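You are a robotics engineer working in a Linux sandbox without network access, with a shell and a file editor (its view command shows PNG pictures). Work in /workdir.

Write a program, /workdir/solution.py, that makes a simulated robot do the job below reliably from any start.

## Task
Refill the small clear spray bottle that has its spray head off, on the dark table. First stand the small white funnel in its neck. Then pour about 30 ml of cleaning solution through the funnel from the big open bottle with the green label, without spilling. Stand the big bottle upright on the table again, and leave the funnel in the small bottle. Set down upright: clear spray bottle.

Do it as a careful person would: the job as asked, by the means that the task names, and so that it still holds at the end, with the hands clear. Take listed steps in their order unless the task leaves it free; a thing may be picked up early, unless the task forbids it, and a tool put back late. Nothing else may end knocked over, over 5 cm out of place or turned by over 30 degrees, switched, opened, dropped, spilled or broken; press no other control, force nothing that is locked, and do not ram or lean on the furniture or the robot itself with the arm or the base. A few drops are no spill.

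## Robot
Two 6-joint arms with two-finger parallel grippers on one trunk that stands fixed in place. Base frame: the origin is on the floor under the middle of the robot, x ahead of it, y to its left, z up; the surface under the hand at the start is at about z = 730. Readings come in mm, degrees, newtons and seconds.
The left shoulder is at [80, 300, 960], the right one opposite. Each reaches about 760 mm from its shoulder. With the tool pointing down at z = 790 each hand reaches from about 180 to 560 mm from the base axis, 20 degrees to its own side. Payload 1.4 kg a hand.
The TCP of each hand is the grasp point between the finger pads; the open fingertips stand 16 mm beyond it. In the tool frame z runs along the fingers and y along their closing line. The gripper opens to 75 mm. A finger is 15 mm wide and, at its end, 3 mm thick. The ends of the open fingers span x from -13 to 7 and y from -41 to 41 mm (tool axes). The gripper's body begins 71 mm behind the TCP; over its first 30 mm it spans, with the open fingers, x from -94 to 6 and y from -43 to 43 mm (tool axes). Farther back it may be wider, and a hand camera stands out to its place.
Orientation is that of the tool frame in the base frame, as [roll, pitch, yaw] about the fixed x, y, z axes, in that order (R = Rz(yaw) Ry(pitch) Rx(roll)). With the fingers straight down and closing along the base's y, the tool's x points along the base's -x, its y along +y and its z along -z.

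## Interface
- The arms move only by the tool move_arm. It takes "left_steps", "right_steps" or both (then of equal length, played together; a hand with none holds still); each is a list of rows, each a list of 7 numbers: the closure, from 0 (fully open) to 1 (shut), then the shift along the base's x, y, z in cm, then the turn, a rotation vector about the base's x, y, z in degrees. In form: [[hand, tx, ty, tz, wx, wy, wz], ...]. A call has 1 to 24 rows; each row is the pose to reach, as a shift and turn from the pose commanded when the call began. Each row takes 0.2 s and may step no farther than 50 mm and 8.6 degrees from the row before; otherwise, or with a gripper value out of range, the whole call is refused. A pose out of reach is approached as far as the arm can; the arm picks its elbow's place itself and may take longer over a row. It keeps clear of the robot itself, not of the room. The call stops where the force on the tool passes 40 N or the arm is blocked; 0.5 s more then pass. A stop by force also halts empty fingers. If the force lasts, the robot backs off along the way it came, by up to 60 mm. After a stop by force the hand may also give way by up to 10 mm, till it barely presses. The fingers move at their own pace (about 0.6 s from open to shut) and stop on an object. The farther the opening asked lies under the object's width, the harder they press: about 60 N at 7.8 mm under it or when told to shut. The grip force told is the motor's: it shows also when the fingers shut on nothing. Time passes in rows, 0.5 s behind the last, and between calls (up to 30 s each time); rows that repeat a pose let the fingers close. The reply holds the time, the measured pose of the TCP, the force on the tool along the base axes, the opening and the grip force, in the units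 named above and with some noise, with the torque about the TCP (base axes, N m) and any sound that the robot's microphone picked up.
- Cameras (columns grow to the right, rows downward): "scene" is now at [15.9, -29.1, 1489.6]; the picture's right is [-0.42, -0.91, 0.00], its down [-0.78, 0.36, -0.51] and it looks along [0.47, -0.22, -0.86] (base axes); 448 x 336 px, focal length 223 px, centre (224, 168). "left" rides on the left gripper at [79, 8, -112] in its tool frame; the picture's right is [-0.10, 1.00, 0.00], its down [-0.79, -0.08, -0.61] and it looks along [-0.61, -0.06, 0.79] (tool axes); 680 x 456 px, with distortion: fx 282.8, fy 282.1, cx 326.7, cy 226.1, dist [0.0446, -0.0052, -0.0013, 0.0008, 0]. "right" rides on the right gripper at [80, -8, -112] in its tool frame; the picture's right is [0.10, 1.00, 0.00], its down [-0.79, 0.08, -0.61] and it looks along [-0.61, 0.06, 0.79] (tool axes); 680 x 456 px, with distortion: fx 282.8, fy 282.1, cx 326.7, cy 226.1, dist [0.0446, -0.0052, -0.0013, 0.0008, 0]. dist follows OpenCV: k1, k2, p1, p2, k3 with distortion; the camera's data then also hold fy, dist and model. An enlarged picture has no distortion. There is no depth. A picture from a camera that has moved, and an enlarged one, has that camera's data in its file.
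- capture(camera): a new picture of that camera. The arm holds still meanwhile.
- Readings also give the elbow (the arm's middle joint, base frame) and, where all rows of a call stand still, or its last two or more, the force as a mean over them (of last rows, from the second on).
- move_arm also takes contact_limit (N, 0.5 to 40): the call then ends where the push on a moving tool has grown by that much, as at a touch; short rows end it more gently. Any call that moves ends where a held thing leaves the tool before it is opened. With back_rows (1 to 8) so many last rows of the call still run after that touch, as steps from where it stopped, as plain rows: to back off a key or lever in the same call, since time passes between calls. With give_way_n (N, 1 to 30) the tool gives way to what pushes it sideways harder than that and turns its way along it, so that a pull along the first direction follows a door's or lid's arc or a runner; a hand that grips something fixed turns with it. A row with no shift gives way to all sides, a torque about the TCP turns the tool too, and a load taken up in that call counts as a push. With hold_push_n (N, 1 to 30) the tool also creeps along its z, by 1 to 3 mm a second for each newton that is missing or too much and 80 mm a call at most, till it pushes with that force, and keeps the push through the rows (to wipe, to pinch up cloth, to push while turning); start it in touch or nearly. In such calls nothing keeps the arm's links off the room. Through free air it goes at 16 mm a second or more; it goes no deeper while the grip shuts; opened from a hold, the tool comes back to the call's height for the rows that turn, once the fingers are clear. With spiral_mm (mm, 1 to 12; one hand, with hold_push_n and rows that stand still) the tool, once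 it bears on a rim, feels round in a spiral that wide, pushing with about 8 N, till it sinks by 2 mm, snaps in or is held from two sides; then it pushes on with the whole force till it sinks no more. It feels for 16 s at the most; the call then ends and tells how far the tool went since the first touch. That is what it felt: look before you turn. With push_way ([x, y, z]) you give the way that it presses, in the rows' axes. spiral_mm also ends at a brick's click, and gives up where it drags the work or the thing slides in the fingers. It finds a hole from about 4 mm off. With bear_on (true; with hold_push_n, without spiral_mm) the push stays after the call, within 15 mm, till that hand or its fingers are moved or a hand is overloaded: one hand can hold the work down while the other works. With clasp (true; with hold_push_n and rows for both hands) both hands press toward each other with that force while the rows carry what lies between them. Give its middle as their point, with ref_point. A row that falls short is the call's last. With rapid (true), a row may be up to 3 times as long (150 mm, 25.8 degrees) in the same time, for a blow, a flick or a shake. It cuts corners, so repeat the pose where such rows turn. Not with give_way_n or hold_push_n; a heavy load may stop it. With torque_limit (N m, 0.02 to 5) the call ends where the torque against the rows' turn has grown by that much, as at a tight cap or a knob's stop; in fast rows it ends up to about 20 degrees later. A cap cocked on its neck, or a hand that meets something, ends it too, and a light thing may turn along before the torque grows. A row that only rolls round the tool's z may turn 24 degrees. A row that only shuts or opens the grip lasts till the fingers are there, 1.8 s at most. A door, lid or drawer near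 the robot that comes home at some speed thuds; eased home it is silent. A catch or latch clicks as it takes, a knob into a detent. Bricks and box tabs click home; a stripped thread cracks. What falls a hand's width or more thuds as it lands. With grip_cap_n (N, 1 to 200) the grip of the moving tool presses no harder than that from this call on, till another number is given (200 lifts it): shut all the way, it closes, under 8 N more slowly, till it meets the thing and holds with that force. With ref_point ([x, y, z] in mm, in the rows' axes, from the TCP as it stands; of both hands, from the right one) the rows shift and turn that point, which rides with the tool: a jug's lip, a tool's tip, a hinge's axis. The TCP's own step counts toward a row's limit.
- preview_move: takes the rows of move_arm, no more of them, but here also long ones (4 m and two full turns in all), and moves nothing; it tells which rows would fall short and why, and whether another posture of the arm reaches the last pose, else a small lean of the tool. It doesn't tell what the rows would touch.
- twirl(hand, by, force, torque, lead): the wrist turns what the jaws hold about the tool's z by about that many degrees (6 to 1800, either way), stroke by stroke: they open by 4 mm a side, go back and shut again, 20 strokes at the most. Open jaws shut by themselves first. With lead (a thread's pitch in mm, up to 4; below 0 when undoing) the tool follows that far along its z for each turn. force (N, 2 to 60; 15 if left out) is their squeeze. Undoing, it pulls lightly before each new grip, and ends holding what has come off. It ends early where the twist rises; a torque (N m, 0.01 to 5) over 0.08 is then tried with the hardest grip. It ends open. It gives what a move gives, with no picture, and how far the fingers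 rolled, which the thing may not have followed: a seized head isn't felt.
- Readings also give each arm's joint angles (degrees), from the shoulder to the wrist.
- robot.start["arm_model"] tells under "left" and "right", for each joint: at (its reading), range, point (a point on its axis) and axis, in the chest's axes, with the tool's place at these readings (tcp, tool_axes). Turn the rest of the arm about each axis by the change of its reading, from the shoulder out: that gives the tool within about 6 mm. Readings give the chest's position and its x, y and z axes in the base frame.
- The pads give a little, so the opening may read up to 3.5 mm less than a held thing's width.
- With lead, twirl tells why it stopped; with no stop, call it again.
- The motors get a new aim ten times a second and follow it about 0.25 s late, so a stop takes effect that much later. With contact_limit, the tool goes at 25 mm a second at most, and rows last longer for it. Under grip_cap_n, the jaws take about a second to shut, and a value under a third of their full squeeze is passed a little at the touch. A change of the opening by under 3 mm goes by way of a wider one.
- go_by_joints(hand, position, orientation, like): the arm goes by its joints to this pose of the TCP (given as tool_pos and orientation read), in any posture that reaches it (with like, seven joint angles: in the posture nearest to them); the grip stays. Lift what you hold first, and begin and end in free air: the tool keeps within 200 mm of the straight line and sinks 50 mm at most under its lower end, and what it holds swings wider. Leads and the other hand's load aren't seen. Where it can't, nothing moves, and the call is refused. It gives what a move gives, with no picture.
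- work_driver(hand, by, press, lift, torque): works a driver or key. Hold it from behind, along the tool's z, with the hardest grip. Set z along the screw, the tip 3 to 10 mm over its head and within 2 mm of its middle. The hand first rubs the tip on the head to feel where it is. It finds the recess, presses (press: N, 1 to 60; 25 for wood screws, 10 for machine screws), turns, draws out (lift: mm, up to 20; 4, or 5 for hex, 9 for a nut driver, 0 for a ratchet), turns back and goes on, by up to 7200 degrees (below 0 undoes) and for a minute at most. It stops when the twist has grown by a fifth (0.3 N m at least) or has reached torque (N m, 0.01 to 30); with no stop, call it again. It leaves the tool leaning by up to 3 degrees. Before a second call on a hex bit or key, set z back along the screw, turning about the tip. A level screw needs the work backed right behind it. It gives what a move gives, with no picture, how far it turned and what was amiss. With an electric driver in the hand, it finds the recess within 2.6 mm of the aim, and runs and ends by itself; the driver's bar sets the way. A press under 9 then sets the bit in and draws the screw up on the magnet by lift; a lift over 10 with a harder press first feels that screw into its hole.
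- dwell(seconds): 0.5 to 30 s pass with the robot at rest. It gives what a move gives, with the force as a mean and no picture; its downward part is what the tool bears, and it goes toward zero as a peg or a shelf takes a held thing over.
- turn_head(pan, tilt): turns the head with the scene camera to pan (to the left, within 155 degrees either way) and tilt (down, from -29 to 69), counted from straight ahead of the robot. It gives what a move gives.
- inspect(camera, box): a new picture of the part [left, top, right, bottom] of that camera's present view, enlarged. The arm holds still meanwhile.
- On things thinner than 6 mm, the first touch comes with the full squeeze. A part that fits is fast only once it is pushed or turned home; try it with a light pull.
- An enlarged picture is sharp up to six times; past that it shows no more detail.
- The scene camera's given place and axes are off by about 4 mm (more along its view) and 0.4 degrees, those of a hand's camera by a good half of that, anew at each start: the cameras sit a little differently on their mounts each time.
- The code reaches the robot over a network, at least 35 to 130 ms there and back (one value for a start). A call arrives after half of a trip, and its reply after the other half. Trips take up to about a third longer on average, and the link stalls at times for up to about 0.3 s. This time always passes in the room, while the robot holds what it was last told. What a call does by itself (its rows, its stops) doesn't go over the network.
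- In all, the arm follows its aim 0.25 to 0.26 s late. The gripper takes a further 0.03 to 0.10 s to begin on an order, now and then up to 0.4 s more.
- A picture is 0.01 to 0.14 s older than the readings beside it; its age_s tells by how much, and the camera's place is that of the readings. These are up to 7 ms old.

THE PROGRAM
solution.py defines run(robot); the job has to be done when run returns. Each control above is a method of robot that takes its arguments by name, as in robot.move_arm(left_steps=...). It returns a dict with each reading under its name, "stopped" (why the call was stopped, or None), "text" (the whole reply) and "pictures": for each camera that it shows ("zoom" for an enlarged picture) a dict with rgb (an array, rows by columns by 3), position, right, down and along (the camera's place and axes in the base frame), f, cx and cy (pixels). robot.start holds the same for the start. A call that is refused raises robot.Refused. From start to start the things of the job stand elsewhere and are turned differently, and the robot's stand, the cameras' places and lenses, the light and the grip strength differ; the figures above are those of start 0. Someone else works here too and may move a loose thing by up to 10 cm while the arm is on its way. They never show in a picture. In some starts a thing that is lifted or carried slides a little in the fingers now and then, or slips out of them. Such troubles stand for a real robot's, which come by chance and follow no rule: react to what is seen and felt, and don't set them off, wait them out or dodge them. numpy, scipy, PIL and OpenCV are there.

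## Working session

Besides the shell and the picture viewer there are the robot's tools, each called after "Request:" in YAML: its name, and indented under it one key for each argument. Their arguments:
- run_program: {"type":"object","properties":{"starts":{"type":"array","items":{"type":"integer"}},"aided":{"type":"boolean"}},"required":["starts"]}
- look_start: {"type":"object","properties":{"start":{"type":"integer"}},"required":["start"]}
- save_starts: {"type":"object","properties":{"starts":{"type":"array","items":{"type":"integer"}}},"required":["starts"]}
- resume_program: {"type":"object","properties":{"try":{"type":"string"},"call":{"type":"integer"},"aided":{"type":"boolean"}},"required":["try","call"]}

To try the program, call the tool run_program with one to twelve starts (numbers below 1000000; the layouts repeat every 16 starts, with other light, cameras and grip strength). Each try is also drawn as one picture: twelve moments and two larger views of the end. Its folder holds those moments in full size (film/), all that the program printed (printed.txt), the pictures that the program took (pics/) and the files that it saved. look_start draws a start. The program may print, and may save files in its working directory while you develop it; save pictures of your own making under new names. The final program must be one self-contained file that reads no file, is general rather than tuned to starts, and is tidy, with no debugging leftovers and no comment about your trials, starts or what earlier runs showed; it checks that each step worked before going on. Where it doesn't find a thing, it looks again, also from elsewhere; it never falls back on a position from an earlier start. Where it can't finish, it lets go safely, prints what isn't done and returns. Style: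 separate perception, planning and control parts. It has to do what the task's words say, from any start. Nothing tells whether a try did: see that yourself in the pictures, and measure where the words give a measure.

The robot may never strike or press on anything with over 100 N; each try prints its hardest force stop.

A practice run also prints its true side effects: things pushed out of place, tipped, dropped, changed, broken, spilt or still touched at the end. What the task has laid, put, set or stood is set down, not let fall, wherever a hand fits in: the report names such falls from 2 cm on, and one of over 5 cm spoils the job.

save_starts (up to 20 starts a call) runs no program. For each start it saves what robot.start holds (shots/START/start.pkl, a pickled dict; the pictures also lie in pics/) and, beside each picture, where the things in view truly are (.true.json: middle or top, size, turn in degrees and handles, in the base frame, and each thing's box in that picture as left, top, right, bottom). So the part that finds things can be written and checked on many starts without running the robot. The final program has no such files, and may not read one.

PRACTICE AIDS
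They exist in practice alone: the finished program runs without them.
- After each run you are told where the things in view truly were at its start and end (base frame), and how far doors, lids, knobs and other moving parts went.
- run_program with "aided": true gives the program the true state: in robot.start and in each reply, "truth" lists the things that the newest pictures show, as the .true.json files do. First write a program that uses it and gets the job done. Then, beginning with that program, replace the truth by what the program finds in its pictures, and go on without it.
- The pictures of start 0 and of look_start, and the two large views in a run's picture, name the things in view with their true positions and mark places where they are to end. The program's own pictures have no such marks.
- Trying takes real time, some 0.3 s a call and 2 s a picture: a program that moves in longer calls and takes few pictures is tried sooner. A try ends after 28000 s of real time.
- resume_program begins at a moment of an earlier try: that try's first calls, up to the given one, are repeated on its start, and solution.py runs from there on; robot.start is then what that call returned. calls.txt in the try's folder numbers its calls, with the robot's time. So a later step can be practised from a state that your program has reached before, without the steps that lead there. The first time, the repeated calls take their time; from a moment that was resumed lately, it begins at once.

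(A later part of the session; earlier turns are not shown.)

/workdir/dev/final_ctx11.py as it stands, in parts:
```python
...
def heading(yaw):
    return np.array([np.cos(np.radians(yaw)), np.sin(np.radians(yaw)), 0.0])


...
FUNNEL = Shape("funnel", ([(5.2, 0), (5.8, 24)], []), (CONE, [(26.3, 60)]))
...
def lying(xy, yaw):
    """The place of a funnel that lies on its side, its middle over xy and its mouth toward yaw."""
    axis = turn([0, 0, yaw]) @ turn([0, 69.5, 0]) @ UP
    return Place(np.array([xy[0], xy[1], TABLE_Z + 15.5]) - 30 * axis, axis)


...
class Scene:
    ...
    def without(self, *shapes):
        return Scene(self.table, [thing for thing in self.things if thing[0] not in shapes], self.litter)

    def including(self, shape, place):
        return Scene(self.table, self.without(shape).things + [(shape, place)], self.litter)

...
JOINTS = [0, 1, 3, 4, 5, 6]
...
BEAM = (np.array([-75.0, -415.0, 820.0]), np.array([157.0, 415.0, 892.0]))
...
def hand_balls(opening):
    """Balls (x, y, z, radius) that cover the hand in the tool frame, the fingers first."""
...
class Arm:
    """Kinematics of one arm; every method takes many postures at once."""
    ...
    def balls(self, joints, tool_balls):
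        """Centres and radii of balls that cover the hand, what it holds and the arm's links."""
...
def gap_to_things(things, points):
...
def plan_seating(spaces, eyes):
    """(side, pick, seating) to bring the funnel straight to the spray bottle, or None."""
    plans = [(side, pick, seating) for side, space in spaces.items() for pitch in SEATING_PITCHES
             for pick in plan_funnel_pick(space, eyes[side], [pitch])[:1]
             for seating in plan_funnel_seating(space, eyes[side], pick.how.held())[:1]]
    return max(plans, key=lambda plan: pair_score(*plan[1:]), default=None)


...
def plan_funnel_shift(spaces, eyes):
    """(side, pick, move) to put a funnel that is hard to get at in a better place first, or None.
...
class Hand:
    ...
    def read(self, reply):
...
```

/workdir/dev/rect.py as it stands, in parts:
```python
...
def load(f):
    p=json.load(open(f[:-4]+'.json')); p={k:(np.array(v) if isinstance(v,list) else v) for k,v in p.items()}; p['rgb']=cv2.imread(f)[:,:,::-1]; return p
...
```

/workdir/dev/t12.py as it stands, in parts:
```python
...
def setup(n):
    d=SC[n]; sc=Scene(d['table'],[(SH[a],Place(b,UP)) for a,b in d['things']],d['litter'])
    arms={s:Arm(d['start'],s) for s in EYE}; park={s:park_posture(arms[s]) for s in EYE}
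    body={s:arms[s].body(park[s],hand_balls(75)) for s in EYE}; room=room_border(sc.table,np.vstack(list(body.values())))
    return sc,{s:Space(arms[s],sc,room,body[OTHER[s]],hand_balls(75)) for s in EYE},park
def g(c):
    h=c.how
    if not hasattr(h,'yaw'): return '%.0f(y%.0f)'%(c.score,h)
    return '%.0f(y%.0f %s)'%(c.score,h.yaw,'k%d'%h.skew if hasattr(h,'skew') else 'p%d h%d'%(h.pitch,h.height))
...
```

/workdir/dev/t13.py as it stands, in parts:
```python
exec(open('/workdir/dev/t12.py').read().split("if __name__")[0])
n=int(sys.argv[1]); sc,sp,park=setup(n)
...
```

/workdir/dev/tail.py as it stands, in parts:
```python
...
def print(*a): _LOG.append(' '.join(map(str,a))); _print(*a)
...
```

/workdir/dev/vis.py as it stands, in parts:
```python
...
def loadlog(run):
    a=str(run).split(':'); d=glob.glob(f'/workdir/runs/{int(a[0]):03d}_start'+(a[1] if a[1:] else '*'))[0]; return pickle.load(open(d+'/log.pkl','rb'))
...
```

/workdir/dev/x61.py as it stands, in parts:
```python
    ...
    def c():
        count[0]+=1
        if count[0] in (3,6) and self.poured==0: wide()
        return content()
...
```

```bash
cd /workdir; cat dev/vis.py dev/tail.py dev/x61.py dev/build.sh; ls runs/044_start186 runs/044_start185; cat runs/044_start186/printed.txt | head -40
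```

```text
import json,pickle,glob,os,sys,time
exec(''.join(open(f).read() for f in sorted(glob.glob('/workdir/src/[a-y]_*.py'))))
np.set_printoptions(suppress=True,precision=2,linewidth=200)
def loadpic(f):
    p=json.load(open(f[:-4]+'.json')); p['rgb']=cv2.imread(f)[:,:,::-1]; return p
def draw(view,items,gain=1.6,label=''):
    im=np.clip(view.rgb[:,:,::-1]*gain,0,255).astype('u1').copy()
    im[view.hidden>0]=im[view.hidden>0]//2+np.uint8([40,0,0])
    for shape,place,col in items:
        P,N=shape.outline(view,place)
        for u in view.project(P):
            if np.abs(u).max()<3000: cv2.circle(im,(int(u[0]*16),int(u[1]*16)),14,col,-1,cv2.LINE_AA,4)
    cv2.putText(im,label,(3,14),0,0.5,(0,255,255),1)
    return im
def mont(ims,cols,w=600,out='/workdir/dev/m.png'):
    h=int(max(i.shape[0]*w/i.shape[1] for i in ims)); r=[]
    for i in ims:
        i=cv2.resize(i,(w,int(i.shape[0]*w/i.shape[1])),interpolation=cv2.INTER_AREA if i.shape[1]>w else cv2.INTER_CUBIC); r.append(np.pad(i,((0,h-i.shape[0]),(0,0),(0,0))))
    while len(r)%cols: r.append(np.zeros_like(r[0]))
    cv2.imwrite(out,np.vstack([np.hstack(r[i:i+cols]) for i in range(0,len(r),cols)]))
SH={s.name:s for s in list(globals().values()) if isinstance(s,Shape)}
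def loadlog(run):
    a=str(run).split(':'); d=glob.glob(f'/workdir/runs/{int(a[0]):03d}_start'+(a[1] if a[1:] else '*'))[0]; return pickle.load(open(d+'/log.pkl','rb'))
def getview(L,i,hidden=None):
    d=L['views'][i]; R=d['R']
    v=View(dict(rgb=cv2.imdecode(d['jpg'],1)[:,:,::-1],position=d['p'],right=R[:,0],down=R[:,1],along=R[:,2],f=d['f'],cx=d['centre'][0]+.5,cy=d['centre'][1]+.5))
    v.hidden=cv2.imdecode(d['hidden'] if hidden is None else hidden,0); return v
def fitshape(F):
    if F['shape']=='fingertips':
        s=Fingertips.__new__(Fingertips); s.points=F['tips']; s.place=Place(s.points.mean(0),UP); return s
    return SH[F['shape']]
def showfits(L,idx,gain=1.5):
    ims=[]
    for i in idx:
        F=L['fits'][i]; v=getview(L,F['view'],F['hidden'])
        ims.append(draw(v,[(fitshape(F),Place(F['foot'],F['axis']),(0,0,255))],gain,'f%d v%d t%.0f seen %.2f match %.2f'%(i,F['view'],L['views'][F['view']]['t'],F['seen'],F['match'])))
    return ims


# ---- dev instrumentation ----
import pickle as _pk, time as _time, traceback as _tb, json as _json
np.set_printoptions(suppress=True,precision=1,linewidth=200)
_EXTRA=[]; _FITS=[]; _CALLS=[]; _TRUTH={}; _NOW=[0.0]; _VIEWS=[]
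def _pack(view):
    if not hasattr(view,'_id'):
        view._id=len(_VIEWS)
        _VIEWS.append(dict(jpg=cv2.imencode('.jpg',view.rgb[:,:,::-1].astype('u1'),[cv2.IMWRITE_JPEG_QUALITY,96,cv2.IMWRITE_JPEG_SAMPLING_FACTOR,cv2.IMWRITE_JPEG_SAMPLING_FACTOR_444])[1],p=view.frame.p,R=view.frame.R,f=view.f,centre=view.centre,call=len(_CALLS),t=_NOW[0],cam=_CALLS[-1][1].get('camera') if _CALLS else None))
    _VIEWS[view._id]['hidden']=cv2.imencode('.png',view.hidden)[1]
    return view._id
_fit=fit
def fit(view,shape,start,prior,*a,**k):
    r=_fit(view,shape,start,prior,*a,**k)
    _FITS.append(dict(view=_pack(view),hidden=cv2.imencode('.png',view.hidden)[1],shape=shape.name,tips=getattr(shape,'points',None),start=(start.foot,start.axis),prior=(prior.foot,prior.axis),a=a,k=k,foot=r.place.foot,axis=r.place.axis,seen=r.seen,match=r.match,truth=dict(_TRUTH)))
    return r
_masked=Rig.masked
def _z(self,*a,**k):
    v=_masked(self,*a,**k); _pack(v); return v
Rig.masked=_z
class _Proxy:
    def __init__(s,r): s._r=r; s.start=r.start; s.Refused=r.Refused; s._see(r.start)
    def _see(s,r):
        _NOW[0]=r.get('t',_NOW[0])
        for t in r.get('truth',[]): _TRUTH[t['name']]=t
    def __getattr__(s,n):
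        def call(**k):
            r=getattr(s._r,n)(**k); s._see(r)
            _CALLS.append((n,k,{a:b for a,b in r.items() if a!='pictures'}))
            extra=[l for l in r['text'].split('\n') if not l.startswith(('left_','right_','chest','head','t:','taken')) and 'joints allow' not in l and 'times; it has' not in l]
            if extra or r['stopped']: print('   [%d %s]'%(len(_CALLS),n),r['stopped'],extra)
            return r
        return call
_LOG=[]; _print=print
def print(*a): _LOG.append(' '.join(map(str,a))); _print(*a)
def dbg(*a): _LOG.append(' '.join(map(str,['%5.1f #%d f%d v%d'%(_NOW[0],len(_CALLS),len(_FITS),len(_VIEWS))]+[round(float(x),2) if isinstance(x,(float,np.floating)) else x for x in a])))
def truth(n):
    t=_TRUTH.get({'F':'small white funnel','S':'white-topped spray bottle','B':'solution bottle'}[n]); return t and {k:v for k,v in t.items() if k not in('name','size')}
def _tr(n):
    t=truth(n); return '' if not t else '%s%s t%d'%(n,[int(x) for x in t['centre']],t['tilt'])
def _wrap(cls,name,after):
    f=getattr(cls,name)
    def g(self,*a,**k):
        r=f(self,*a,**k); after(self,r,*a,**k); return r
    setattr(cls,name,g)
def _pl(p): return '%s %s'%(p.foot,np.degrees(p.axis[:2]))
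def _sm(): return 's%.2f m%.2f'%(_FITS[-1]['seen'],max(f['match'] for f in _FITS[-3:]))+(' (rigid %.2f cone %.2f body %.2f)'%tuple(f['match'] for f in _FITS[-3:]) if "bottle's body" in _FITS[-1]['shape'] else '')
_K={'funnel':'F','solution bottle':'B'}
_wrap(Job,'survey',lambda s,r: dbg('survey',[(a.name,b.foot[:2].round().tolist()) for a,b in s.scene.things]))
_wrap(Camera,'sight',lambda s,r,shape,*a: dbg('sight',s.name,shape.name,_pl(r),_sm(),_tr(_K.get(shape.name,'S'))))
_wrap(Hand,"check_load",lambda s,r,*a,**k: dbg('held',s.load.held.at(57 if s.load.shape is FUNNEL else 78),np.degrees(s.load.held.axis),_sm(),'open',s.opening,s.grip_force,'| at',r.at(s.load.shape.height/2),'t%.1f'%angle_between(r.axis,UP),_tr(_K[s.load.shape.name])))
_wrap(Job,"funnel_and_bottle",lambda s,r,*a,**k: dbg('tip',upright_frame(r[1].place,94).into(r[0].foot),'a%.1f'%(upright_frame(r[1].place,94).into(r[0].foot)@unit(np.cross(a[0].pose.R[:,1],UP))),'small',_pl(r[1].place),_sm(),_tr('S')))
_wrap(Hand,'go',lambda s,r,pose,*a,**k: np.linalg.norm(s.pose.p-pose.p)>7 and dbg('   go err',s.pose.p-pose.p,turn_vector(s.pose.R@pose.R.T)))
_wrap(Gauge,'level',lambda s,r,v: dbg('level',r,_tr('B')))
_wrap(Job,'bring_to_funnel',lambda s,r,h,p: dbg('rim',r.p,np.degrees(r.R[:2,2]),_tr('F'),'centre-rim',h.load_place().at(78)-r.p))
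_wrap(HandCamera,'calibrate',lambda s,r: dbg('calibrate',s.calibrated,s.mount.p,_sm()))
_wrap(Job,'travel',lambda s,r,h,q: dbg('travel',h.side,h.pose.p,'lag',h.joints-q))
def _how(c):
    if not isinstance(c,Choice): return c
    return '%.0f %s'%(c.score,str(c.how if not isinstance(c.how,tuple) else c.how[2:] or c.how).replace('np.int64',''))
_wrap(Job,'plan',lambda s,r,f,*a: dbg('plan',r and [_how(c) for c in r]))
_wrap(Job,'move_origin',lambda s,r,l,m: dbg('move origin','%.0f'%m.score,m.how))
class _Replay:
    """Serves the first calls from an earlier try's log (for resume_program)."""
    def __init__(s,r,run,n):
        import glob
        d='/workdir/runs/'+run; L=_pk.load(open(d+'/log.pkl','rb'))
        def pic(f): p=_json.load(open(f[:-4]+'.json')); p['rgb']=cv2.imread(f)[:,:,::-1]; return p
        s._r=r; s.Refused=r.Refused; s.start=dict(L['start'],pictures={c:pic(d+'/pics/000_%s.png'%c) for c in('left','right','scene')})
        s._calls=L['calls'][:n]; s._pics=sorted(glob.glob(d+'/pics/*_zoom.png')); s._pic=pic; s._aims={}
    def __getattr__(s,n):
        if not s._calls: return getattr(s._r,n)
        def call(**k):
            name,kk,r=s._calls.pop(0); assert name==n,(name,n,len(s._calls)); r=dict(r,pictures={})
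            if n=='inspect': r['pictures']['zoom']=s._pic(s._pics.pop(0))
            for side,h in _RIG[0].hands.items():
                a=s._aims.setdefault(side,h.aim)
                if side+'_steps' in kk:
                    row=kk[side+'_steps'][-1]; s._aims[side]=Pose(a.p+10*np.array(row[1:4]),turn(row[4:])@a.R)
                if not s._calls:
                    assert n=='inspect'
                    print('replayed; aim off by',np.linalg.norm(h.aim.p-s._aims[side].p).round(2)); h.aim=s._aims[side]
            return r
        return call
_RIG=[]; _wrap(Rig,'__init__',lambda s,r,*a: _RIG.append(s))
_run=run
def run(robot):
    t0=_time.time()
    if 'REPLAY' in globals(): robot=_Replay(robot,*REPLAY)
    try: _run(_Proxy(robot))
    except SystemError: pass
    except Exception: print(_tb.format_exc())
    _pk.dump(dict(extra=_EXTRA,fits=_FITS,views=_VIEWS,calls=_CALLS,truth=_TRUTH,start={a:b for a,b in robot.start.items() if a!='pictures'}),open('log.pkl','wb'))
    open('log.txt','w').write('\n'.join(_LOG)+'\n')
    print('real %.0f cpu %.0f'%(_time.time()-t0,_time.process_time()))


# ---- data: wide pictures by the watcher before the flow ----
_gauge=Job.gauge; _btf=Job.bring_to_funnel; _S={}
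def _b(self,hand,pour):
    _S['rim']=_btf(self,hand,pour); _S['pour']=pour.how; return _S['rim']
Job.bring_to_funnel=_b
def _g(self,watcher,watched):
    content=_gauge(self,watcher,watched)
    ready=watcher.camera.sight(READY,watched,10); count=[0]
    def wide():
        h=self.holder(); big=h.load_place(); shift=ready.at(READY.height)-_S['rim'].p
        pts=np.vstack([READY.surface(ready),BIG.surface(Place(big.foot+shift,big.axis))])
        near=np.vstack([FUNNEL.surface(Place(ready.at(70),ready.axis)),circle(big.at(100)+shift,big.axis,32,8),circle(big.at(156)+shift,big.axis,12,8)])
        ids=[watcher.camera.zoom(p,10)._id for p in (pts,near)]
        _EXTRA.append(dict(views=ids,big=(big.foot,big.axis),ready=(ready.foot,ready.axis),rim=(_S['rim'].p,_S['rim'].R),pose=(h.pose.p,h.pose.R),opening=h.opening,joints=h.joints,side=h.side,
                           wpose=(watcher.pose.p,watcher.pose.R),wopening=watcher.opening,yaw=_S['pour'].yaw,skew=_S['pour'].skew,truth=dict(_TRUTH)))
    wide()
    def c():
        count[0]+=1
        if count[0] in (3,6) and self.poured==0: wide()
        return content()
    return c
Job.gauge=_g
#!/bin/bash
# build.sh [extra files...] : dev build.  build.sh final : the clean program
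cd /workdir
if [ "$1" = final ]; then cat src/[a-y]_*.py > solution.py; else cat src/[a-y]_*.py "$@" dev/tail.py > solution.py; fi
python3 -m py_compile solution.py && wc -l solution.py
runs/044_start185:
calls.txt
film
film.png
log.pkl
log.txt
pics
printed.txt
solution.py

runs/044_start186:
calls.txt
film
film.png
log.pkl
log.txt
pics
printed.txt
solution.py
Trouble: the funnel isn't where it was.
Trouble: the funnel isn't where it was.
Trouble: the funnel isn't where it was.
Trouble: the funnel isn't where it was.
Trouble: the funnel isn't where it was.
Trouble: the funnel isn't where it was.
Trouble: the funnel isn't where it was.
Trouble: the funnel isn't where it was.
Trouble: the funnel isn't where it was.
Trouble: the funnel isn't where it was.
Trouble: the funnel isn't where it was.
Trouble: the funnel isn't where it was.
Trouble: the funnel isn't where it was.
Trouble: the funnel isn't where it was.
Trouble: the funnel isn't where it was.
Trouble: the funnel isn't where it was.
Trouble: the funnel isn't where it was.
Trouble: the funnel isn't where it was.
Trouble: the funnel isn't where it was.
Trouble: the funnel isn't where it was.
Not done: the funnel isn't seen in the spray bottle; only 0 ml have been poured.
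real 1068 cpu 243
```

```bash
cd /workdir; cat dev/t64.py dev/t51.py dev/t12.py dev/lg.sh dev/sf.py dev/tr.py; ls dev
```

```text
# true lip against the funnel's rim, and what the program believed, at the look before the flow begins
exec(open('/workdir/dev/vis.py').read())
import re
for d in [d for a in sys.argv[1:] for d in sorted(glob.glob('/workdir/runs/'+a))]:
    if not os.path.exists(d+'/log.pkl'): continue
    L=pickle.load(open(d+'/log.pkl','rb')); T=open(d+'/log.txt').read().split('\n')
    lv=[i for i,l in enumerate(T) if ' level ' in l]
    if not lv: continue
    k=next((i for i in lv if float(T[i].split()[5])>3),None)
    if k is None: continue
    out=[]
    plan=[l for l in T[:k] if ' plan ' in l and 'Pour' in l][-1]; yaw,skew=map(float,re.search(r'Pour\(yaw=\(?(-?\d+)\)?, skew=(-?\d+)',plan).groups())
    side=re.search(r"\['(\w+)'",plan).group(1); grip=re.search(r'pitch=(\d+), height=(\d+)',plan).groups()
    rl=[l for l in T[:k] if ' rim [' in l][-1]; nums=lambda s:np.array(s.split(),float)
    rim,lean=[nums(x) for x in re.findall(r'\[([-\d. ]+)\]',rl)[:2]]
    way=heading(yaw); left=np.cross(UP,way)
    for i in (lv[max(lv.index(k)-1,0)],):
        f=L['fits'][int(T[i].split()[2][1:])-1]; tr=f['truth']; B=tr['solution bottle']; F=tr['small white funnel']
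        ax=f['axis']; w=unit(ax*[1,1,0]); t=np.radians(B['tilt']); c=np.array(B['centre'])-np.array(F['centre'])-30*UP
        lip=c+78*(np.sin(t)*w+np.cos(t)*UP)+10.4*(np.cos(t)*w-np.sin(t)*UP)
        down=unit(np.cross(ax,np.cross(ax,UP))); bel=f['foot']+156*ax+10.4*down-rim
        cb=f['foot']+78*ax-rim
        print('%s %5s yaw%4d skew%4d p%s h%3s tilt %d | true ahead %5.1f up %5.1f | believed ahead %5.1f up %5.1f | centre err ahead %5.1f left %5.1f up %5.1f | lean %s'%(d[-12:],side,yaw,skew,*grip,B['tilt'],lip@way,lip[2],bel@way,bel[2],(c-cb)@way,(c-cb)@left,(c-cb)[2],lean))
exec(open('/workdir/dev/vis.py').read())
ims=[]
for run in sys.argv[2:]:
    L=loadlog(run); d=glob.glob('/workdir/runs/%03d_start%s'%(int(run.split(':')[0]),run.split(':')[1]))[0]
    ls=[l.split() for l in open(d+'/log.txt') if ' level ' in l]
    k=next(i for i,l in enumerate(ls) if float(l[5])>3)
    for l in (ls[k-2:]+[ls[-1]]*9)[:int(sys.argv[1])]:
        v=getview(L,int(l[3][1:])-1); v.hidden[:]=0; im=draw(v,[],1.5)[::-1,::-1]; w=im.shape[1]
        im=np.ascontiguousarray(im[:,w//5:-w//5]); cv2.putText(im,'%s L%s %s'%(run,l[5],l[-1]),(3,20),0,0.7,(0,255,255),2); ims.append(im)
mont(ims,int(sys.argv[1]),300)
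exec(open('/workdir/dev/vis.py').read())
SC=pickle.load(open('/workdir/dev/scenes.pkl','rb')); EYE={'left':np.array([79,8,-112.]),'right':np.array([80,-8,-112.])}
def setup(n):
    d=SC[n]; sc=Scene(d['table'],[(SH[a],Place(b,UP)) for a,b in d['things']],d['litter'])
    arms={s:Arm(d['start'],s) for s in EYE}; park={s:park_posture(arms[s]) for s in EYE}
    body={s:arms[s].body(park[s],hand_balls(75)) for s in EYE}; room=room_border(sc.table,np.vstack(list(body.values())))
    return sc,{s:Space(arms[s],sc,room,body[OTHER[s]],hand_balls(75)) for s in EYE},park
def g(c):
    h=c.how
    if not hasattr(h,'yaw'): return '%.0f(y%.0f)'%(c.score,h)
    return '%.0f(y%.0f %s)'%(c.score,h.yaw,'k%d'%h.skew if hasattr(h,'skew') else 'p%d h%d'%(h.pitch,h.height))
def report(sc,sp):
    t0=time.time(); p=plan_seating(sp,EYE)
    if p: o='%s %s %s'%(p[0],g(p[1]),g(p[2]))
    else:
        p=plan_funnel_shift(sp,EYE); o='SHIFT %s %s %.0f %s'%(p[0],g(p[1]),p[2].score,p[2].how) if p else 'NONE'
    t1=time.time(); sc2=sc.without(FUNNEL,SMALL).including(READY,sc.place_of(SMALL))
    p=plan_filling({s:replace(sp[s],scene=sc2) for s in EYE},EYE)
    if p:
        e=p[3].how[0].out(EYE[OTHER[p[0]]])-sc2.place_of(READY).at(40); o+=' | %s %s %s L%.0f az%.0f el%.0f d%.0f'%(p[0],g(p[1]),g(p[2]),p[3].score,yaw_of(e),90-angle_between(e,UP),np.linalg.norm(e))
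    else: o+=' | NONE'
    return o+' %.0fs %.0fs'%(t1-t0,time.time()-t1)
if __name__=='__main__':
  for n in [int(a) for a in sys.argv[1:]] or sorted(SC):
    sc,sp,park=setup(n); print(n,report(sc,sp),flush=True)
#!/bin/bash
# lg.sh folder : short log (no insertion/pour detail)
grep -v " held \| tip \| level \| travel \|calibrate" /workdir/runs/$1/log.txt | sed 's/np.float64//g; s/, pad=([^)]*)//g; s/ bottle//g; s/ f[0-9]* v/ v/' | cut -c1-${2:-170}
echo "tips: $(grep -c ' tip ' /workdir/runs/$1/log.txt) levels: $(grep ' level ' /workdir/runs/$1/log.txt | awk '{printf "%s/%s ",$6,$NF}')"
# sf.py run cols width idx...  : show fits (idx) or views (vN)
exec(open('/workdir/dev/vis.py').read())
L=loadlog(sys.argv[1]); ims=[]
for a in sys.argv[4:]:
    if a[0]=='v':
        v=getview(L,int(a[1:])); v.hidden[:]=0; ims.append(draw(v,[],1.3,a+' t%.0f'%L['views'][int(a[1:])]['t']))
    else: ims+=showfits(L,[int(a)])
mont(ims,int(sys.argv[2]),int(sys.argv[3]))
# tr.py run:start call0 call1 : truth of F,S,B over calls
exec(open('/workdir/dev/vis.py').read())
L=loadlog(sys.argv[1]); N={'small white funnel':'F','white-topped spray bottle':'S','solution bottle':'B'}
for i,(n,k,r) in enumerate(L['calls']):
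    if int(sys.argv[2])<=i<=int(sys.argv[3]) and n=='inspect':
        print(i+1,k['camera'],' '.join('%s%s t%d'%(N[t['name']],[int(x) for x in t['centre']],t['tilt']) for t in r.get('truth',[]) if t['name'] in N))
a1.py
all_left.png
all_right.png
all_scene.png
build.sh
cal.py
ds.py
e1.py
e10.py
e11.py
e12.py
e13.py
e14.py
e15.py
e16.py
e17.py
e2.py
e3.py
e4.py
e5.py
e6.py
e7.py
e8.py
e9.py
ed.py
final_ctx11.py
gd.py
jr.py
kin.py
lg.sh
lib0.py
loc.pkl
m.png
m1.png
m2.png
mont.py
o_0.txt
o_12.txt
o_4.txt
o_8.txt
o_a.txt
o_b.txt
rect.py
refit.py
rows.py
scenes.pkl
scenes_old.pkl
sf.py
src_ctx10
src_ctx11
src_ctx7
src_ctx8
src_ctx9
src_v1
summ.py
t1.py
t10.py
t11.py
t12.py
t13.py
t14.py
t15.py
t16.py
t17.py
t18.py
t19.py
t2.py
t20.py
t21.py
t22.py
t23.py
t24.py
t25.py
t26.py
t27.py
t3.py
t30.py
t31.py
t32.py
t33.py
t34.py
t35.py
t4.py
t40.py
t41.py
t42.py
t43.py
t44.py
t45.py
t46.py
t47.py
t48.py
t49.py
t5.py
t50.py
t51.py
t52.py
t53.py
t54.py
t55.py
t56.py
t57.py
t6.py
t60.py
t61.py
t62.py
t63.py
t64.py
t7.py
t8.py
t9.py
tail.py
tr.py
vis.py
x0.py
x47.py
x48.py
x49.py
x60.py
x61.py
```

```bash
cd /workdir; dev/lg.sh 044_start186 200 | head -30; echo; dev/lg.sh 044_start185 200 | head -24; echo; dev/lg.sh 044_start178 200 | tail -20
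```

```text
  6.0 #10 v2 survey [('spray', [529.0, -249.0]), ('capped', [610.0, -178.0]), ('capped', [667.0, -171.0]), ('funnel', [524.0, 0.0]), ('solution', [693.0, -277.0])]
  6.0 #10 v2 plan ['right', '26 Grip(yaw=(30), pitch=62, height=57.0)', '28 0']
 19.6 #14 v4 sight right funnel [530.4  -8.2 727.7] [0.8 2.3] s1.00 m0.95 F[529, -3, 760] t0
Trouble: the funnel isn't where it was.
 30.7 #27 v8 survey [('spray', [529.0, -249.0]), ('capped', [610.0, -178.0]), ('capped', [667.0, -171.0]), ('solution', [694.0, -277.0]), ('funnel', [576.0, -24.0])]
 30.7 #27 v8 plan None
 30.7 #27 v8 plan ['left', '-1 Grip(yaw=(357.3796059573601), pitch=120, height=57.0)', '15 (array([-57.8,  22.6,   0. ]), (-30))']
Trouble: the funnel isn't where it was.
 57.5 #41 v13 survey [('spray', [529.0, -249.0]), ('capped', [610.0, -178.0]), ('capped', [667.0, -171.0]), ('solution', [694.0, -277.0]), ('funnel', [576.0, -24.0])]
 57.5 #41 v13 plan None
 57.5 #41 v13 plan ['left', '-6 Grip(yaw=(347.40556407330854), pitch=110, height=57.0)', '9 (array([-57.8,  22.6,   0. ]), (-30))']
Trouble: the funnel isn't where it was.
 91.8 #67 v19 survey [('spray', [529.0, -249.0]), ('capped', [610.0, -178.0]), ('capped', [667.0, -171.0]), ('solution', [694.0, -277.0]), ('funnel', [581.0, -17.0])]
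 91.8 #67 v19 plan None
 91.8 #67 v19 plan ['right', '-6 Grip(yaw=(1.4817265778381454), pitch=140, height=57.0)', '16 (array([-63.3,  17.3,   0. ]), (-30))']
110.1 #69 v20 sight right funnel [593.4 -29.7 708.9] [-51.8  -1.7] s1.00 m0.64 F[540, -25, 760] t180
113.9 #71 v21 sight right funnel [595.1 -20.6 711.3] [-52.8  -7.3] s1.00 m0.59 F[540, -25, 760] t180
Trouble: the funnel isn't where it was.
127.8 #85 v25 survey [('capped', [610.0, -179.0]), ('spray', [529.0, -249.0]), ('capped', [667.0, -171.0]), ('solution', [693.0, -277.0]), ('funnel', [576.0, -24.0])]
127.8 #85 v25 plan None
127.8 #85 v25 plan ['left', '-6 Grip(yaw=(347.5663963942098), pitch=110, height=57.0)', '9 (array([-57.8,  22.6,   0. ]), (-30))']
Trouble: the funnel isn't where it was.
151.3 #97 v29 survey [('spray', [529.0, -249.0]), ('capped', [610.0, -179.0]), ('capped', [667.0, -171.0]), ('solution', [693.0, -277.0]), ('funnel', [576.0, -24.0])]
151.3 #97 v29 plan None
151.3 #97 v29 plan ['left', '-6 Grip(yaw=(347.56018947983273), pitch=110, height=57.0)', '9 (array([-57.8,  22.6,   0. ]), (-30))']
Trouble: the funnel isn't where it was.
174.0 #109 v33 survey [('capped', [610.0, -179.0]), ('spray', [529.0, -249.0]), ('capped', [667.0, -171.0]), ('solution', [693.0, -277.0]), ('funnel', [576.0, -24.0])]
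174.0 #109 v33 plan None
174.0 #109 v33 plan ['left', '-6 Grip(yaw=(347.59369296975547), pitch=110, height=57.0)', '9 (array([-57.8,  22.6,   0. ]), (-30))']
Trouble: the funnel isn't where it was.

 10.2 #12 v2 survey [('spray', [493.0, -194.0]), ('capped', [519.0, -273.0]), ('capped', [461.0, -281.0]), ('solution', [707.0, -334.0]), ('funnel', [214.0, -3.0])]
 10.2 #12 v2 plan None
 10.2 #12 v2 plan ['right', '11 Grip(yaw=(-30), pitch=120, height=61.0)', '25 (array([111. ,   2.9,   0. ]), 0)']
 29.7 #17 v4 sight right funnel [203.2  15.7 728.5] [-2.3 -3.7] s1.00 m1.00 F[203, -4, 760] t0
Trouble: the funnel isn't where it was.
 40.9 #30 v8 survey [('spray', [494.0, -194.0]), ('capped', [519.0, -273.0]), ('solution', [707.0, -334.0]), ('capped', [461.0, -281.0]), ('funnel', [212.0, -150.0])]
 40.9 #30 v8 plan None
 40.9 #30 v8 plan None
Trouble: no hand can bring the funnel to the spray.
 55.2 #38 v10 survey [('spray', [493.0, -194.0]), ('capped', [519.0, -273.0]), ('solution', [707.0, -334.0]), ('capped', [461.0, -281.0]), ('funnel', [212.0, -150.0])]
 55.2 #38 v10 plan None
 55.2 #38 v10 plan ['right', '-15 Grip(yaw=(99.49038239503345), pitch=10, height=57.0)', '8 (array([112.4,  12.4,   0. ]), (30))']
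 74.7 #41 v11 sight right funnel [ 204.2 -125.   733.9] [-2.2 51.9] s1.00 m0.78 F[201, -123, 746] t69
   [42 move_arm] None ["right hand out of reach, approached as far as the arm can: row 5 (row 5: the arm would meet the robot's body; short by 10.0 mm and 1.0 degrees)"]
Trouble: the right arm can't go on.
 87.4 #54 v13 survey [('spray', [494.0, -194.0]), ('capped', [519.0, -273.0]), ('solution', [707.0, -334.0]), ('capped', [461.0, -281.0]), ('funnel', [212.0, -150.0])]
 87.4 #54 v13 plan None
 87.4 #54 v13 plan ['right', '-15 Grip(yaw=(99.51656545845603), pitch=10, height=57.0)', '8 (array([112.4,  12.4,   0. ]), (30))']
105.6 #57 v14 sight right funnel [ 204.1 -125.   733.9] [-2.3 51.9] s1.00 m0.78 F[201, -123, 746] t69
   [58 move_arm] None ["right hand out of reach, approached as far as the arm can: row 4 (row 4: the arm would meet the robot's body; short by 5.0 mm and 0.0 degrees)"]
Trouble: the right arm can't go on.
118.2 #70 v16 survey [('spray', [494.0, -194.0]), ('capped', [519.0, -273.0]), ('solution', [707.0, -334.0]), ('capped', [461.0, -281.0]), ('funnel', [212.0, -150.0])]
118.2 #70 v16 plan None
118.2 #70 v16 plan ['right', '-15 Grip(yaw=(99.47180211755531), pitch=10, height=57.0)', '8 (array([112.4,  12.4,   0. ]), (30))']

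Trouble: the fingers can't be brought round the solution.
170.1 #134 v44 survey [('solution', [770.0, -278.0]), ('capped', [524.0, -151.0]), ('spray with the funnel', [414.0, -76.0]), ('capped', [579.0, -142.0])]
170.1 #134 v44 plan ['right', '14 Grip(yaw=(20), pitch=17, height=108)', '24 Pour(yaw=(-30), skew=-15)', '28 (Pose(p=array([407.5, 178.4, 900.3]), R=array([[-0. ,  1. ,  0. ],\n       [ 0.6,  0. , -0.
186.2 #137 v45 sight left spray with the funnel [424.2 -78.4 735.8] [0.4 1.4] s1.00 m0.85 (rigid 0.21 cone 0.85 body 0.82) S[422, -76, 777] t0
191.0 #139 v46 sight right solution [ 775.6 -277.   713.7] [2.  2.1] s1.00 m0.68 B[780, -278, 808] t0
195.0 #141 v47 sight right solution [ 780.9 -282.4  716.1] [3.1 3.1] s0.47 m0.62 B[780, -278, 808] t0
196.6 #143 v48 sight right solution [ 780.7 -282.   717.1] [3.8 3.6] s0.63 m0.74 B[780, -278, 808] t0
198.9 #145 v49 sight right solution [ 783.9 -280.8  719.1] [2.8 3.4] s0.66 m0.65 B[780, -278, 808] t0
202.1 #147 v50 sight right solution [ 785.3 -280.   720.8] [3.9 3.4] s0.66 m0.68 B[780, -278, 808] t0
203.4 #149 v51 sight right solution [ 784.7 -280.3  721.7] [4.1 3.4] s0.65 m0.66 B[780, -278, 808] t0
204.8 #151 v52 sight right solution [ 785.3 -280.2  722.1] [4.  3.5] s0.66 m0.71 B[780, -278, 808] t0
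206.1 #153 v53 sight right solution [ 785.6 -280.1  721.8] [4.1 3.4] s0.68 m0.70 B[780, -278, 808] t0
242.4 #171 v60 rim [429.6 -83.7 857.3] [2.2 1.3] F[422, -76, 828] t1 centre-rim [-65.7  37.5  30.4]
242.4 #172 v61 sight left spray with the funnel [425.1 -78.1 735. ] [ 0.6 -0.3] s1.00 m0.89 (rigid 0.73 cone 0.89 body 0.79) S[422, -76, 777] t0
242.4 #174 v63 sight left spray with the funnel [425.1 -77.8 735.1] [ 0.6 -0.4] s1.00 m0.89 (rigid 0.75 cone 0.89 body 0.80) S[422, -76, 777] t0
281.4 #237 v105 move origin 7 (array([-25.,  -0.,   0.]), 0)
296.1 #241 v106    go err [-2.4 -0.   7. ] [-0.2 -1.1 -0.1]
320.6 #261 v109 survey [('solution', [741.0, -277.0]), ('capped', [524.0, -151.0]), ('capped', [579.0, -142.0]), ('spray with the funnel', [413.0, -76.0])]
Done: the funnel stands in the spray, which holds about 31 ml.
tips: 13 levels: 0.0/t70 0.0/t71 0.0/t72 0.0/t73 0.0/t74 0.0/t74 0.0/t76 0.0/t77 0.0/t78 0.0/t79 0.0/t79 5.0/t80 8.25/t81 16.0/t82 20.0/t83 25.75/t83 30.25/t83 34.25/t74 
```

View /workdir/runs/044_start186/film.png

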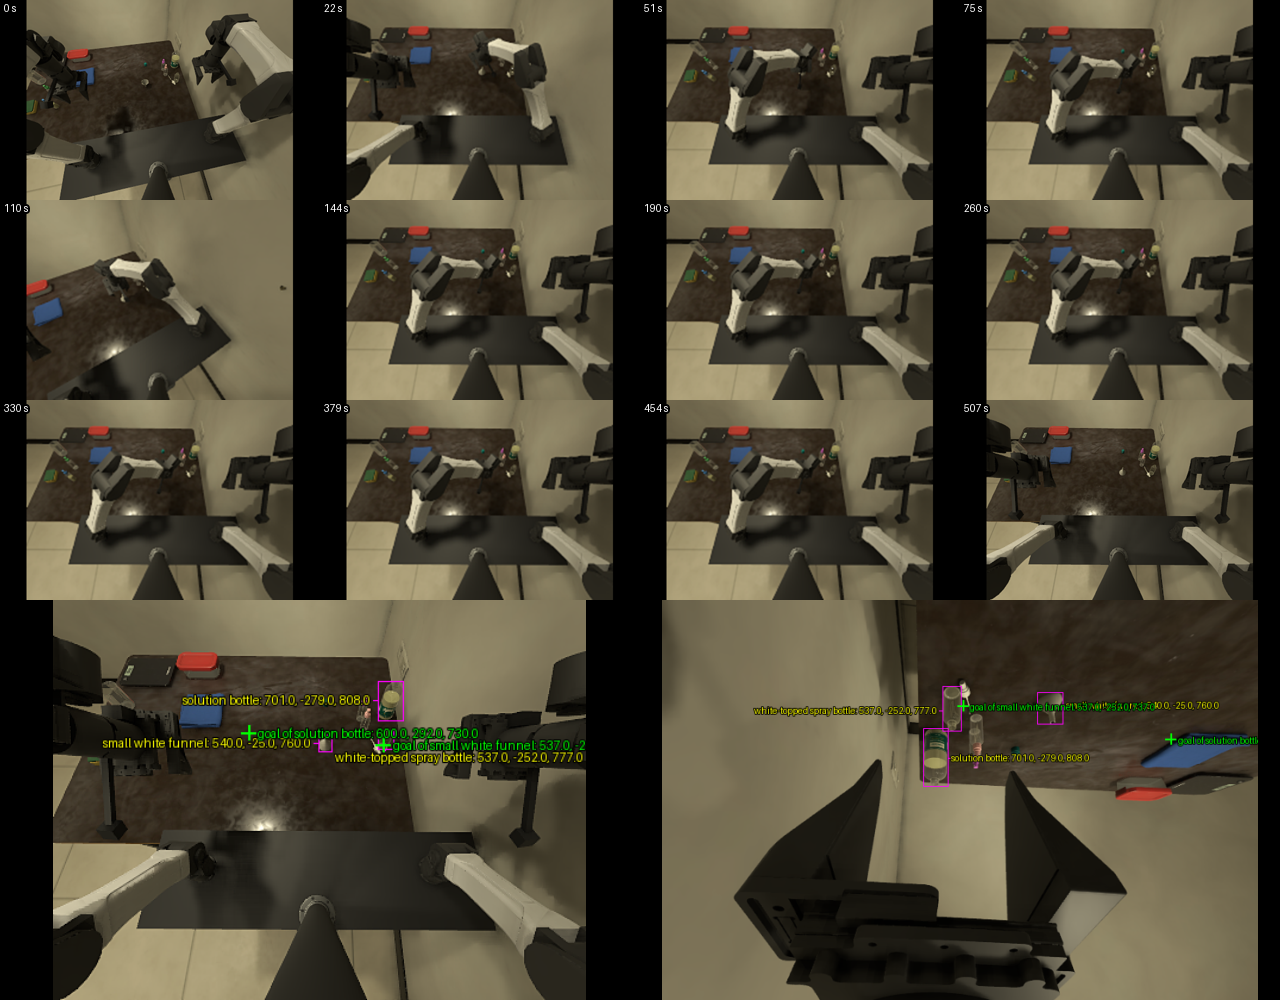

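```bash
cd /workdir; nproc; free -g | head -2; cat > dev/t70.py <<'EOF'
# where did the funnel go when it was displaced (all dev logs with truth)
exec(open('/workdir/dev/vis.py').read())
for d in sorted(glob.glob('/workdir/runs/0[234]*')):
    if not os.path.exists(d+'/log.txt'): continue
    import re
    T=open(d+'/log.txt').read()
    seq=[(tuple(map(int,m[:3])),int(m[3])) for m in re.findall(r'F\[(-?\d+), (-?\d+), (-?\d+)\] t(\d+)',T)]
    if not seq: continue
    a=seq[0]
    b=next((s for s in seq if s[1]>50 and s[0][2]<765 or (s[0][2]<762 and np.hypot(s[0][0]-a[0][0],s[0][1]-a[0][1])>15)),None)
    print(d[-12:],a,b and (b,round(np.hypot(b[0][0]-a[0][0],b[0][1]-a[0][1]))) or '')
EOF
python3 dev/t70.py | awk 'NF>6' ; python3 dev/t70.py | wc -l
python3 - <<'EOF'
import pickle,numpy as np
SC=pickle.load(open('/workdir/dev/scenes.pkl','rb'))
for n,d in sorted(SC.items()): print(n,n%16,[(a[:5],b[:2].round().tolist()) for a,b in d['things']])
EOF
```

```text
2
               total        used        free      shared  buff/cache   available
Mem:               3           0           3           0           0           3
/021_start41 ((203, -4, 760), 0) (((261, -40, 760), 0), 68)
/027_start59 ((588, 36, 760), 0) (((684, -6, 746), 69), 105)
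/027_start73 ((203, -4, 760), 0) (((243, -96, 746), 69), 100)
/028_start66 ((274, 26, 760), 0) (((359, 79, 746), 69), 100)
/033_start85 ((404, -175, 760), 0) (((299, -179, 746), 69), 105)
/033_start95 ((373, -209, 760), 0) (((293, -139, 746), 69), 106)
035_start105 ((203, -4, 760), 0) (((278, 27, 745), 70), 81)
037_start124 ((358, 188, 760), 0) (((430, 246, 746), 69), 92)
038_start129 ((311, -199, 760), 0) (((260, -282, 746), 69), 97)
038_start132 ((348, -4, 760), 0) (((470, -19, 746), 69), 123)
039_start137 ((203, -4, 760), 0) (((268, 56, 760), 0), 88)
039_start143 ((373, -209, 760), 0) (((487, -188, 746), 69), 116)
040_start144 ((412, -72, 760), 0) (((523, -81, 745), 70), 111)
040_start146 ((274, 26, 760), 0) (((185, 50, 746), 69), 92)
044_start173 ((364, -25, 760), 0) (((337, -117, 746), 69), 96)
044_start178 ((274, 26, 760), 0) (((381, 89, 746), 69), 124)
044_start183 ((263, 68, 760), 0) (((318, -17, 746), 69), 101)
044_start185 ((203, -4, 760), 0) (((201, -123, 746), 69), 119)
044_start186 ((529, -3, 760), 0) (((540, -25, 760), 180), 25)
044_start190 ((480, -115, 760), 0) (((583, -98, 746), 69), 104)
85
0 0 [('spray', [314.0, -73.0]), ('solut', [580.0, -89.0]), ('cappe', [470.0, -173.0]), ('cappe', [414.0, -181.0]), ('funne', [408.0, -72.0])]
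1 1 [('solut', [683.0, -279.0]), ('spray', [408.0, -239.0]), ('cappe', [503.0, -276.0]), ('cappe', [560.0, -268.0]), ('funne', [316.0, -194.0])]
2 2 [('spray', [425.0, -75.0]), ('solut', [783.0, -278.0]), ('cappe', [537.0, -150.0]), ('funne', [278.0, 28.0]), ('cappe', [593.0, -141.0])]
3 3 [('solut', [481.0, 321.0]), ('cappe', [492.0, 173.0]), ('spray', [456.0, 5.0]), ('cappe', [456.0, 126.0]), ('funne', [367.0, 212.0])]
4 4 [('cappe', [586.0, -219.0]), ('solut', [784.0, -276.0]), ('spray', [490.0, -319.0]), ('cappe', [530.0, -228.0]), ('funne', [346.0, -3.0])]
5 5 [('spray', [467.0, -342.0]), ('cappe', [452.0, -287.0]), ('cappe', [509.0, -278.0]), ('funne', [404.0, -180.0]), ('solut', [686.0, -357.0])]
6 6 [('funne', [283.0, -62.0]), ('spray', [235.0, -208.0]), ('solut', [672.0, -206.0]), ('cappe', [473.0, -169.0]), ('cappe', [416.0, -176.0])]
7 7 [('solut', [687.0, -240.0]), ('spray', [408.0, -65.0]), ('cappe', [532.0, -228.0]), ('cappe', [474.0, -236.0]), ('funne', [270.0, 67.0])]
8 8 [('spray', [418.0, -75.0]), ('solut', [685.0, -221.0]), ('funne', [265.0, 16.0]), ('cappe', [536.0, -144.0]), ('cappe', [594.0, -135.0])]
9 9 [('spray', [478.0, -192.0]), ('cappe', [502.0, -271.0]), ('cappe', [446.0, -279.0]), ('funne', [203.0, -3.0]), ('solut', [690.0, -332.0])]
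10 10 [('cappe', [616.0, -179.0]), ('spray', [536.0, -250.0]), ('cappe', [673.0, -171.0]), ('solut', [700.0, -277.0]), ('funne', [528.0, -0.0])]
11 11 [('solut', [757.0, -228.0]), ('spray', [565.0, -80.0]), ('funne', [589.0, 39.0]), ('cappe', [629.0, -230.0]), ('cappe', [686.0, -222.0])]
12 12 [('spray', [484.0, 72.0]), ('solut', [534.0, 307.0]), ('cappe', [512.0, 199.0]), ('cappe', [476.0, 153.0]), ('funne', [361.0, 197.0])]
14 14 [('solut', [734.0, -208.0]), ('cappe', [584.0, -307.0]), ('spray', [512.0, -207.0]), ('cappe', [529.0, -316.0]), ('funne', [478.0, -113.0])]
15 15 [('solut', [740.0, -264.0]), ('spray', [408.0, -369.0]), ('cappe', [583.0, -339.0]), ('cappe', [639.0, -330.0]), ('funne', [373.0, -214.0])]
```

```bash
cd /workdir; cat > dev/t71.py <<'EOF'
# planner coverage for displaced, lying funnels:  t71.py part parts [filter file]
__name__='x'; exec(open('/workdir/dev/t12.py').read())
part,parts=int(sys.argv[1]),int(sys.argv[2])
cases=[]; rng=np.random.default_rng(1)
for n in sorted(SC):
    f=[b for a,b in SC[n]['things'] if a=='funnel'][0]
    for k in range(10):
        xy=f[:2]+rng.uniform(80,120)*heading(36*k+rng.uniform(0,36))[:2]; cases.append((n,xy,rng.uniform(-180,180)))
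only=[int(l.split()[0]) for l in open(sys.argv[3]) if 'direct' not in l] if sys.argv[3:] else range(len(cases))
for i in list(only)[part::parts]:
    n,xy,yaw=cases[i]; sc,sp,park=setup(n)
    if xy[0]<175 or gap_to_things(sc.without(FUNNEL).things,np.array([[*xy,735.]]))[0]<35: continue
    sc=sc.including(FUNNEL,lying(xy,yaw)); t0=time.time(); o='NONE'
    for lg in (6,2,-2):
        s={k:replace(v,scene=sc,least_gap=lg) for k,v in sp.items()}
        p=plan_seating(s,EYE)
        if p: o='direct %s %s'%(p[0],g(p[1])); break
        p=plan_funnel_shift(s,EYE)
        if p: o='shift %s %s'%(p[0],g(p[1])); break
    print(i,n,xy.round(),round(yaw),'lg',lg,o,'%.0fs'%(time.time()-t0),flush=True)
EOF
export OMP_NUM_THREADS=1; (timeout 560 python3 dev/t71.py 0 2 > /tmp/c0.txt &  timeout 560 python3 dev/t71.py 1 2 > /tmp/c1.txt; wait); cat /tmp/c0.txt /tmp/c1.txt | sort -n > dev/cov0.txt; wc -l dev/cov0.txt; grep -c direct dev/cov0.txt; grep -c shift dev/cov0.txt; grep -v "lg 6" dev/cov0.txt
```

```text
126 dev/cov0.txt
48
70
6 0 [ 346. -135.] 90 lg 2 shift right -21(y80 p-20 h57) 2s
9 0 [ 487. -118.] 169 lg -2 shift right -20(y369 p150 h57) 2s
30 3 [474. 224.] -37 lg -2 NONE 1s
31 3 [424. 269.] -28 lg -2 NONE 1s
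64 6 [189. -48.] -170 lg -2 shift right -41(y-0 p200 h57) 4s
68 6 [ 363. -144.] 37 lg -2 NONE 1s
73 7 [229. 161.] 163 lg -2 NONE 1s
74 7 [188.  93.] -128 lg -2 NONE 1s
83 8 [197.  98.] -168 lg -2 shift left -44(y2 p200 h57) 2s
92 9 [194. 114.] -138 lg 2 shift left -38(y22 p190 h57) 2s
97 9 [181. -81.] 167 lg -2 NONE 1s
118 11 [640. -32.] -45 lg -2 NONE 1s
128 12 [412. 125.] -41 lg -2 shift right -14(y-21 p30 h57) 2s
147 15 [ 378. -316.] -133 lg -2 NONE 1s
```

```bash
cd /workdir; awk '{gsub(/[\[\]]/,"")} $3<230' dev/cov0.txt; cat > /tmp/a.py <<'EOF'
exec(open('/workdir/dev/vis.py').read())
L=loadlog('44:185')
arm=Arm(L['start'],'right')
for i,(n,k,r) in enumerate(L['calls']):
    if 'robot\'s body' in r['text'] and i<120:
        q=np.array(r['right_joint angles'])[JOINTS]; c,rad=arm.balls(q,hand_balls(75)); c=c[0]
        gap=np.linalg.norm(np.maximum(np.maximum(BEAM[0]-c,c-BEAM[1]),0),axis=-1)-rad; j=np.argsort(gap)[:3]
        print(i,r['right_tool_pos'],r['right_orientation'],q,gap[j],c[j],rad[j],j,len(rad))
print(arm.limits)
EOF
python3 /tmp/a.py; python3 dev/sf.py 44:185 2 640 v4 v11 v12 v8
```

```text
14 1  223. -147. 122 lg 6 shift right -20(y302 p190 h57) 1s
15 1  221. -226. 91 lg 6 shift left -7(y281 p120 h57) 1s
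25 2 204.  -6. 151 lg 6 shift right -32(y331 p200 h57) 1s
44 4 229.  14. 105 lg 6 shift left -12(y295 p140 h57) 3s
63 6 206.   9. 47 lg 6 direct left 3(y47 p48 h57) 0s
64 6 189. -48. -170 lg -2 shift right -41(y-0 p200 h57) 4s
65 6 188. -85. -8 lg 6 direct right -4(y-8 p62 h57) 0s
66 6  222. -122. 22 lg 6 direct left 4(y22 p48 h57) 0s
73 7 229. 161. 163 lg -2 NONE 1s
74 7 188.  93. -128 lg -2 NONE 1s
76 7 210.  12. -111 lg 6 shift left -33(y59 p190 h57) 1s
83 8 197.  98. -168 lg -2 shift left -44(y2 p200 h57) 2s
86 8 209. -52. -13 lg 6 direct right 0(y-13 p48 h57) 0s
92 9 194. 114. -138 lg 2 shift left -38(y22 p190 h57) 2s
97 9 181. -81. 167 lg -2 NONE 1s
41 [212.6, -95.4, 834.6] [172.6, 13.5, -87.3] [ 50.3   8.3 129.9  36.9  75.4 -42.7] [0.78 0.83 1.81] [[ 169.11  -63.27  896.82]
 [ 170.08  -83.67  891.93]
 [ 171.06 -104.07  887.03]] [12.25 12.25 12.25] [29 31 33] 75
57 [211.0, -99.7, 835.6] [171.1, 12.9, -87.4] [ 49.6   8.6 129.3  38.7  74.7 -43.5] [1.06 1.76 1.8 ] [[ 170.14  -86.94  894.12]
 [ 169.23  -66.49  898.83]
 [ 171.05 -107.38  889.41]] [12.25 12.25 12.25] [31 29 33] 75
73 [211.9, -98.7, 837.7] [171.6, 13.3, -87.4] [ 49.7   8.  129.4  38.7  74.8 -43.4] [1.31 1.64 2.64] [[ 169.96  -86.7   895.98]
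 [ 170.89 -107.12  891.17]
 [ 169.02  -66.28  900.79]] [12.25 12.25 12.25] [31 33 29] 75
89 [210.8, -99.6, 836.2] [171.4, 12.6, -87.3] [ 49.9   8.5 129.2  38.9  75.2 -43.2] [0.69 1.37 1.49] [[ 169.7   -86.69  894.52]
 [ 170.62 -107.16  889.95]
 [ 168.77  -66.21  899.09]] [12.25 12.25 12.25] [31 33 29] 75
105 [211.1, -99.0, 835.9] [170.9, 13.2, -88.0] [ 49.5   8.5 129.3  38.6  74.4 -43.1] [1.27 1.7  2.39] [[ 170.22  -86.12  894.81]
 [ 170.95 -106.55  890.  ]
 [ 169.5   -65.7   899.63]] [12.25 12.25 12.25] [31 33 29] 75
[[-148.  173.]
 [ -88.  118.]
 [   2.  175.]
 [ -88.   88.]
 [   2.  178.]
 [-118.  118.]]
```

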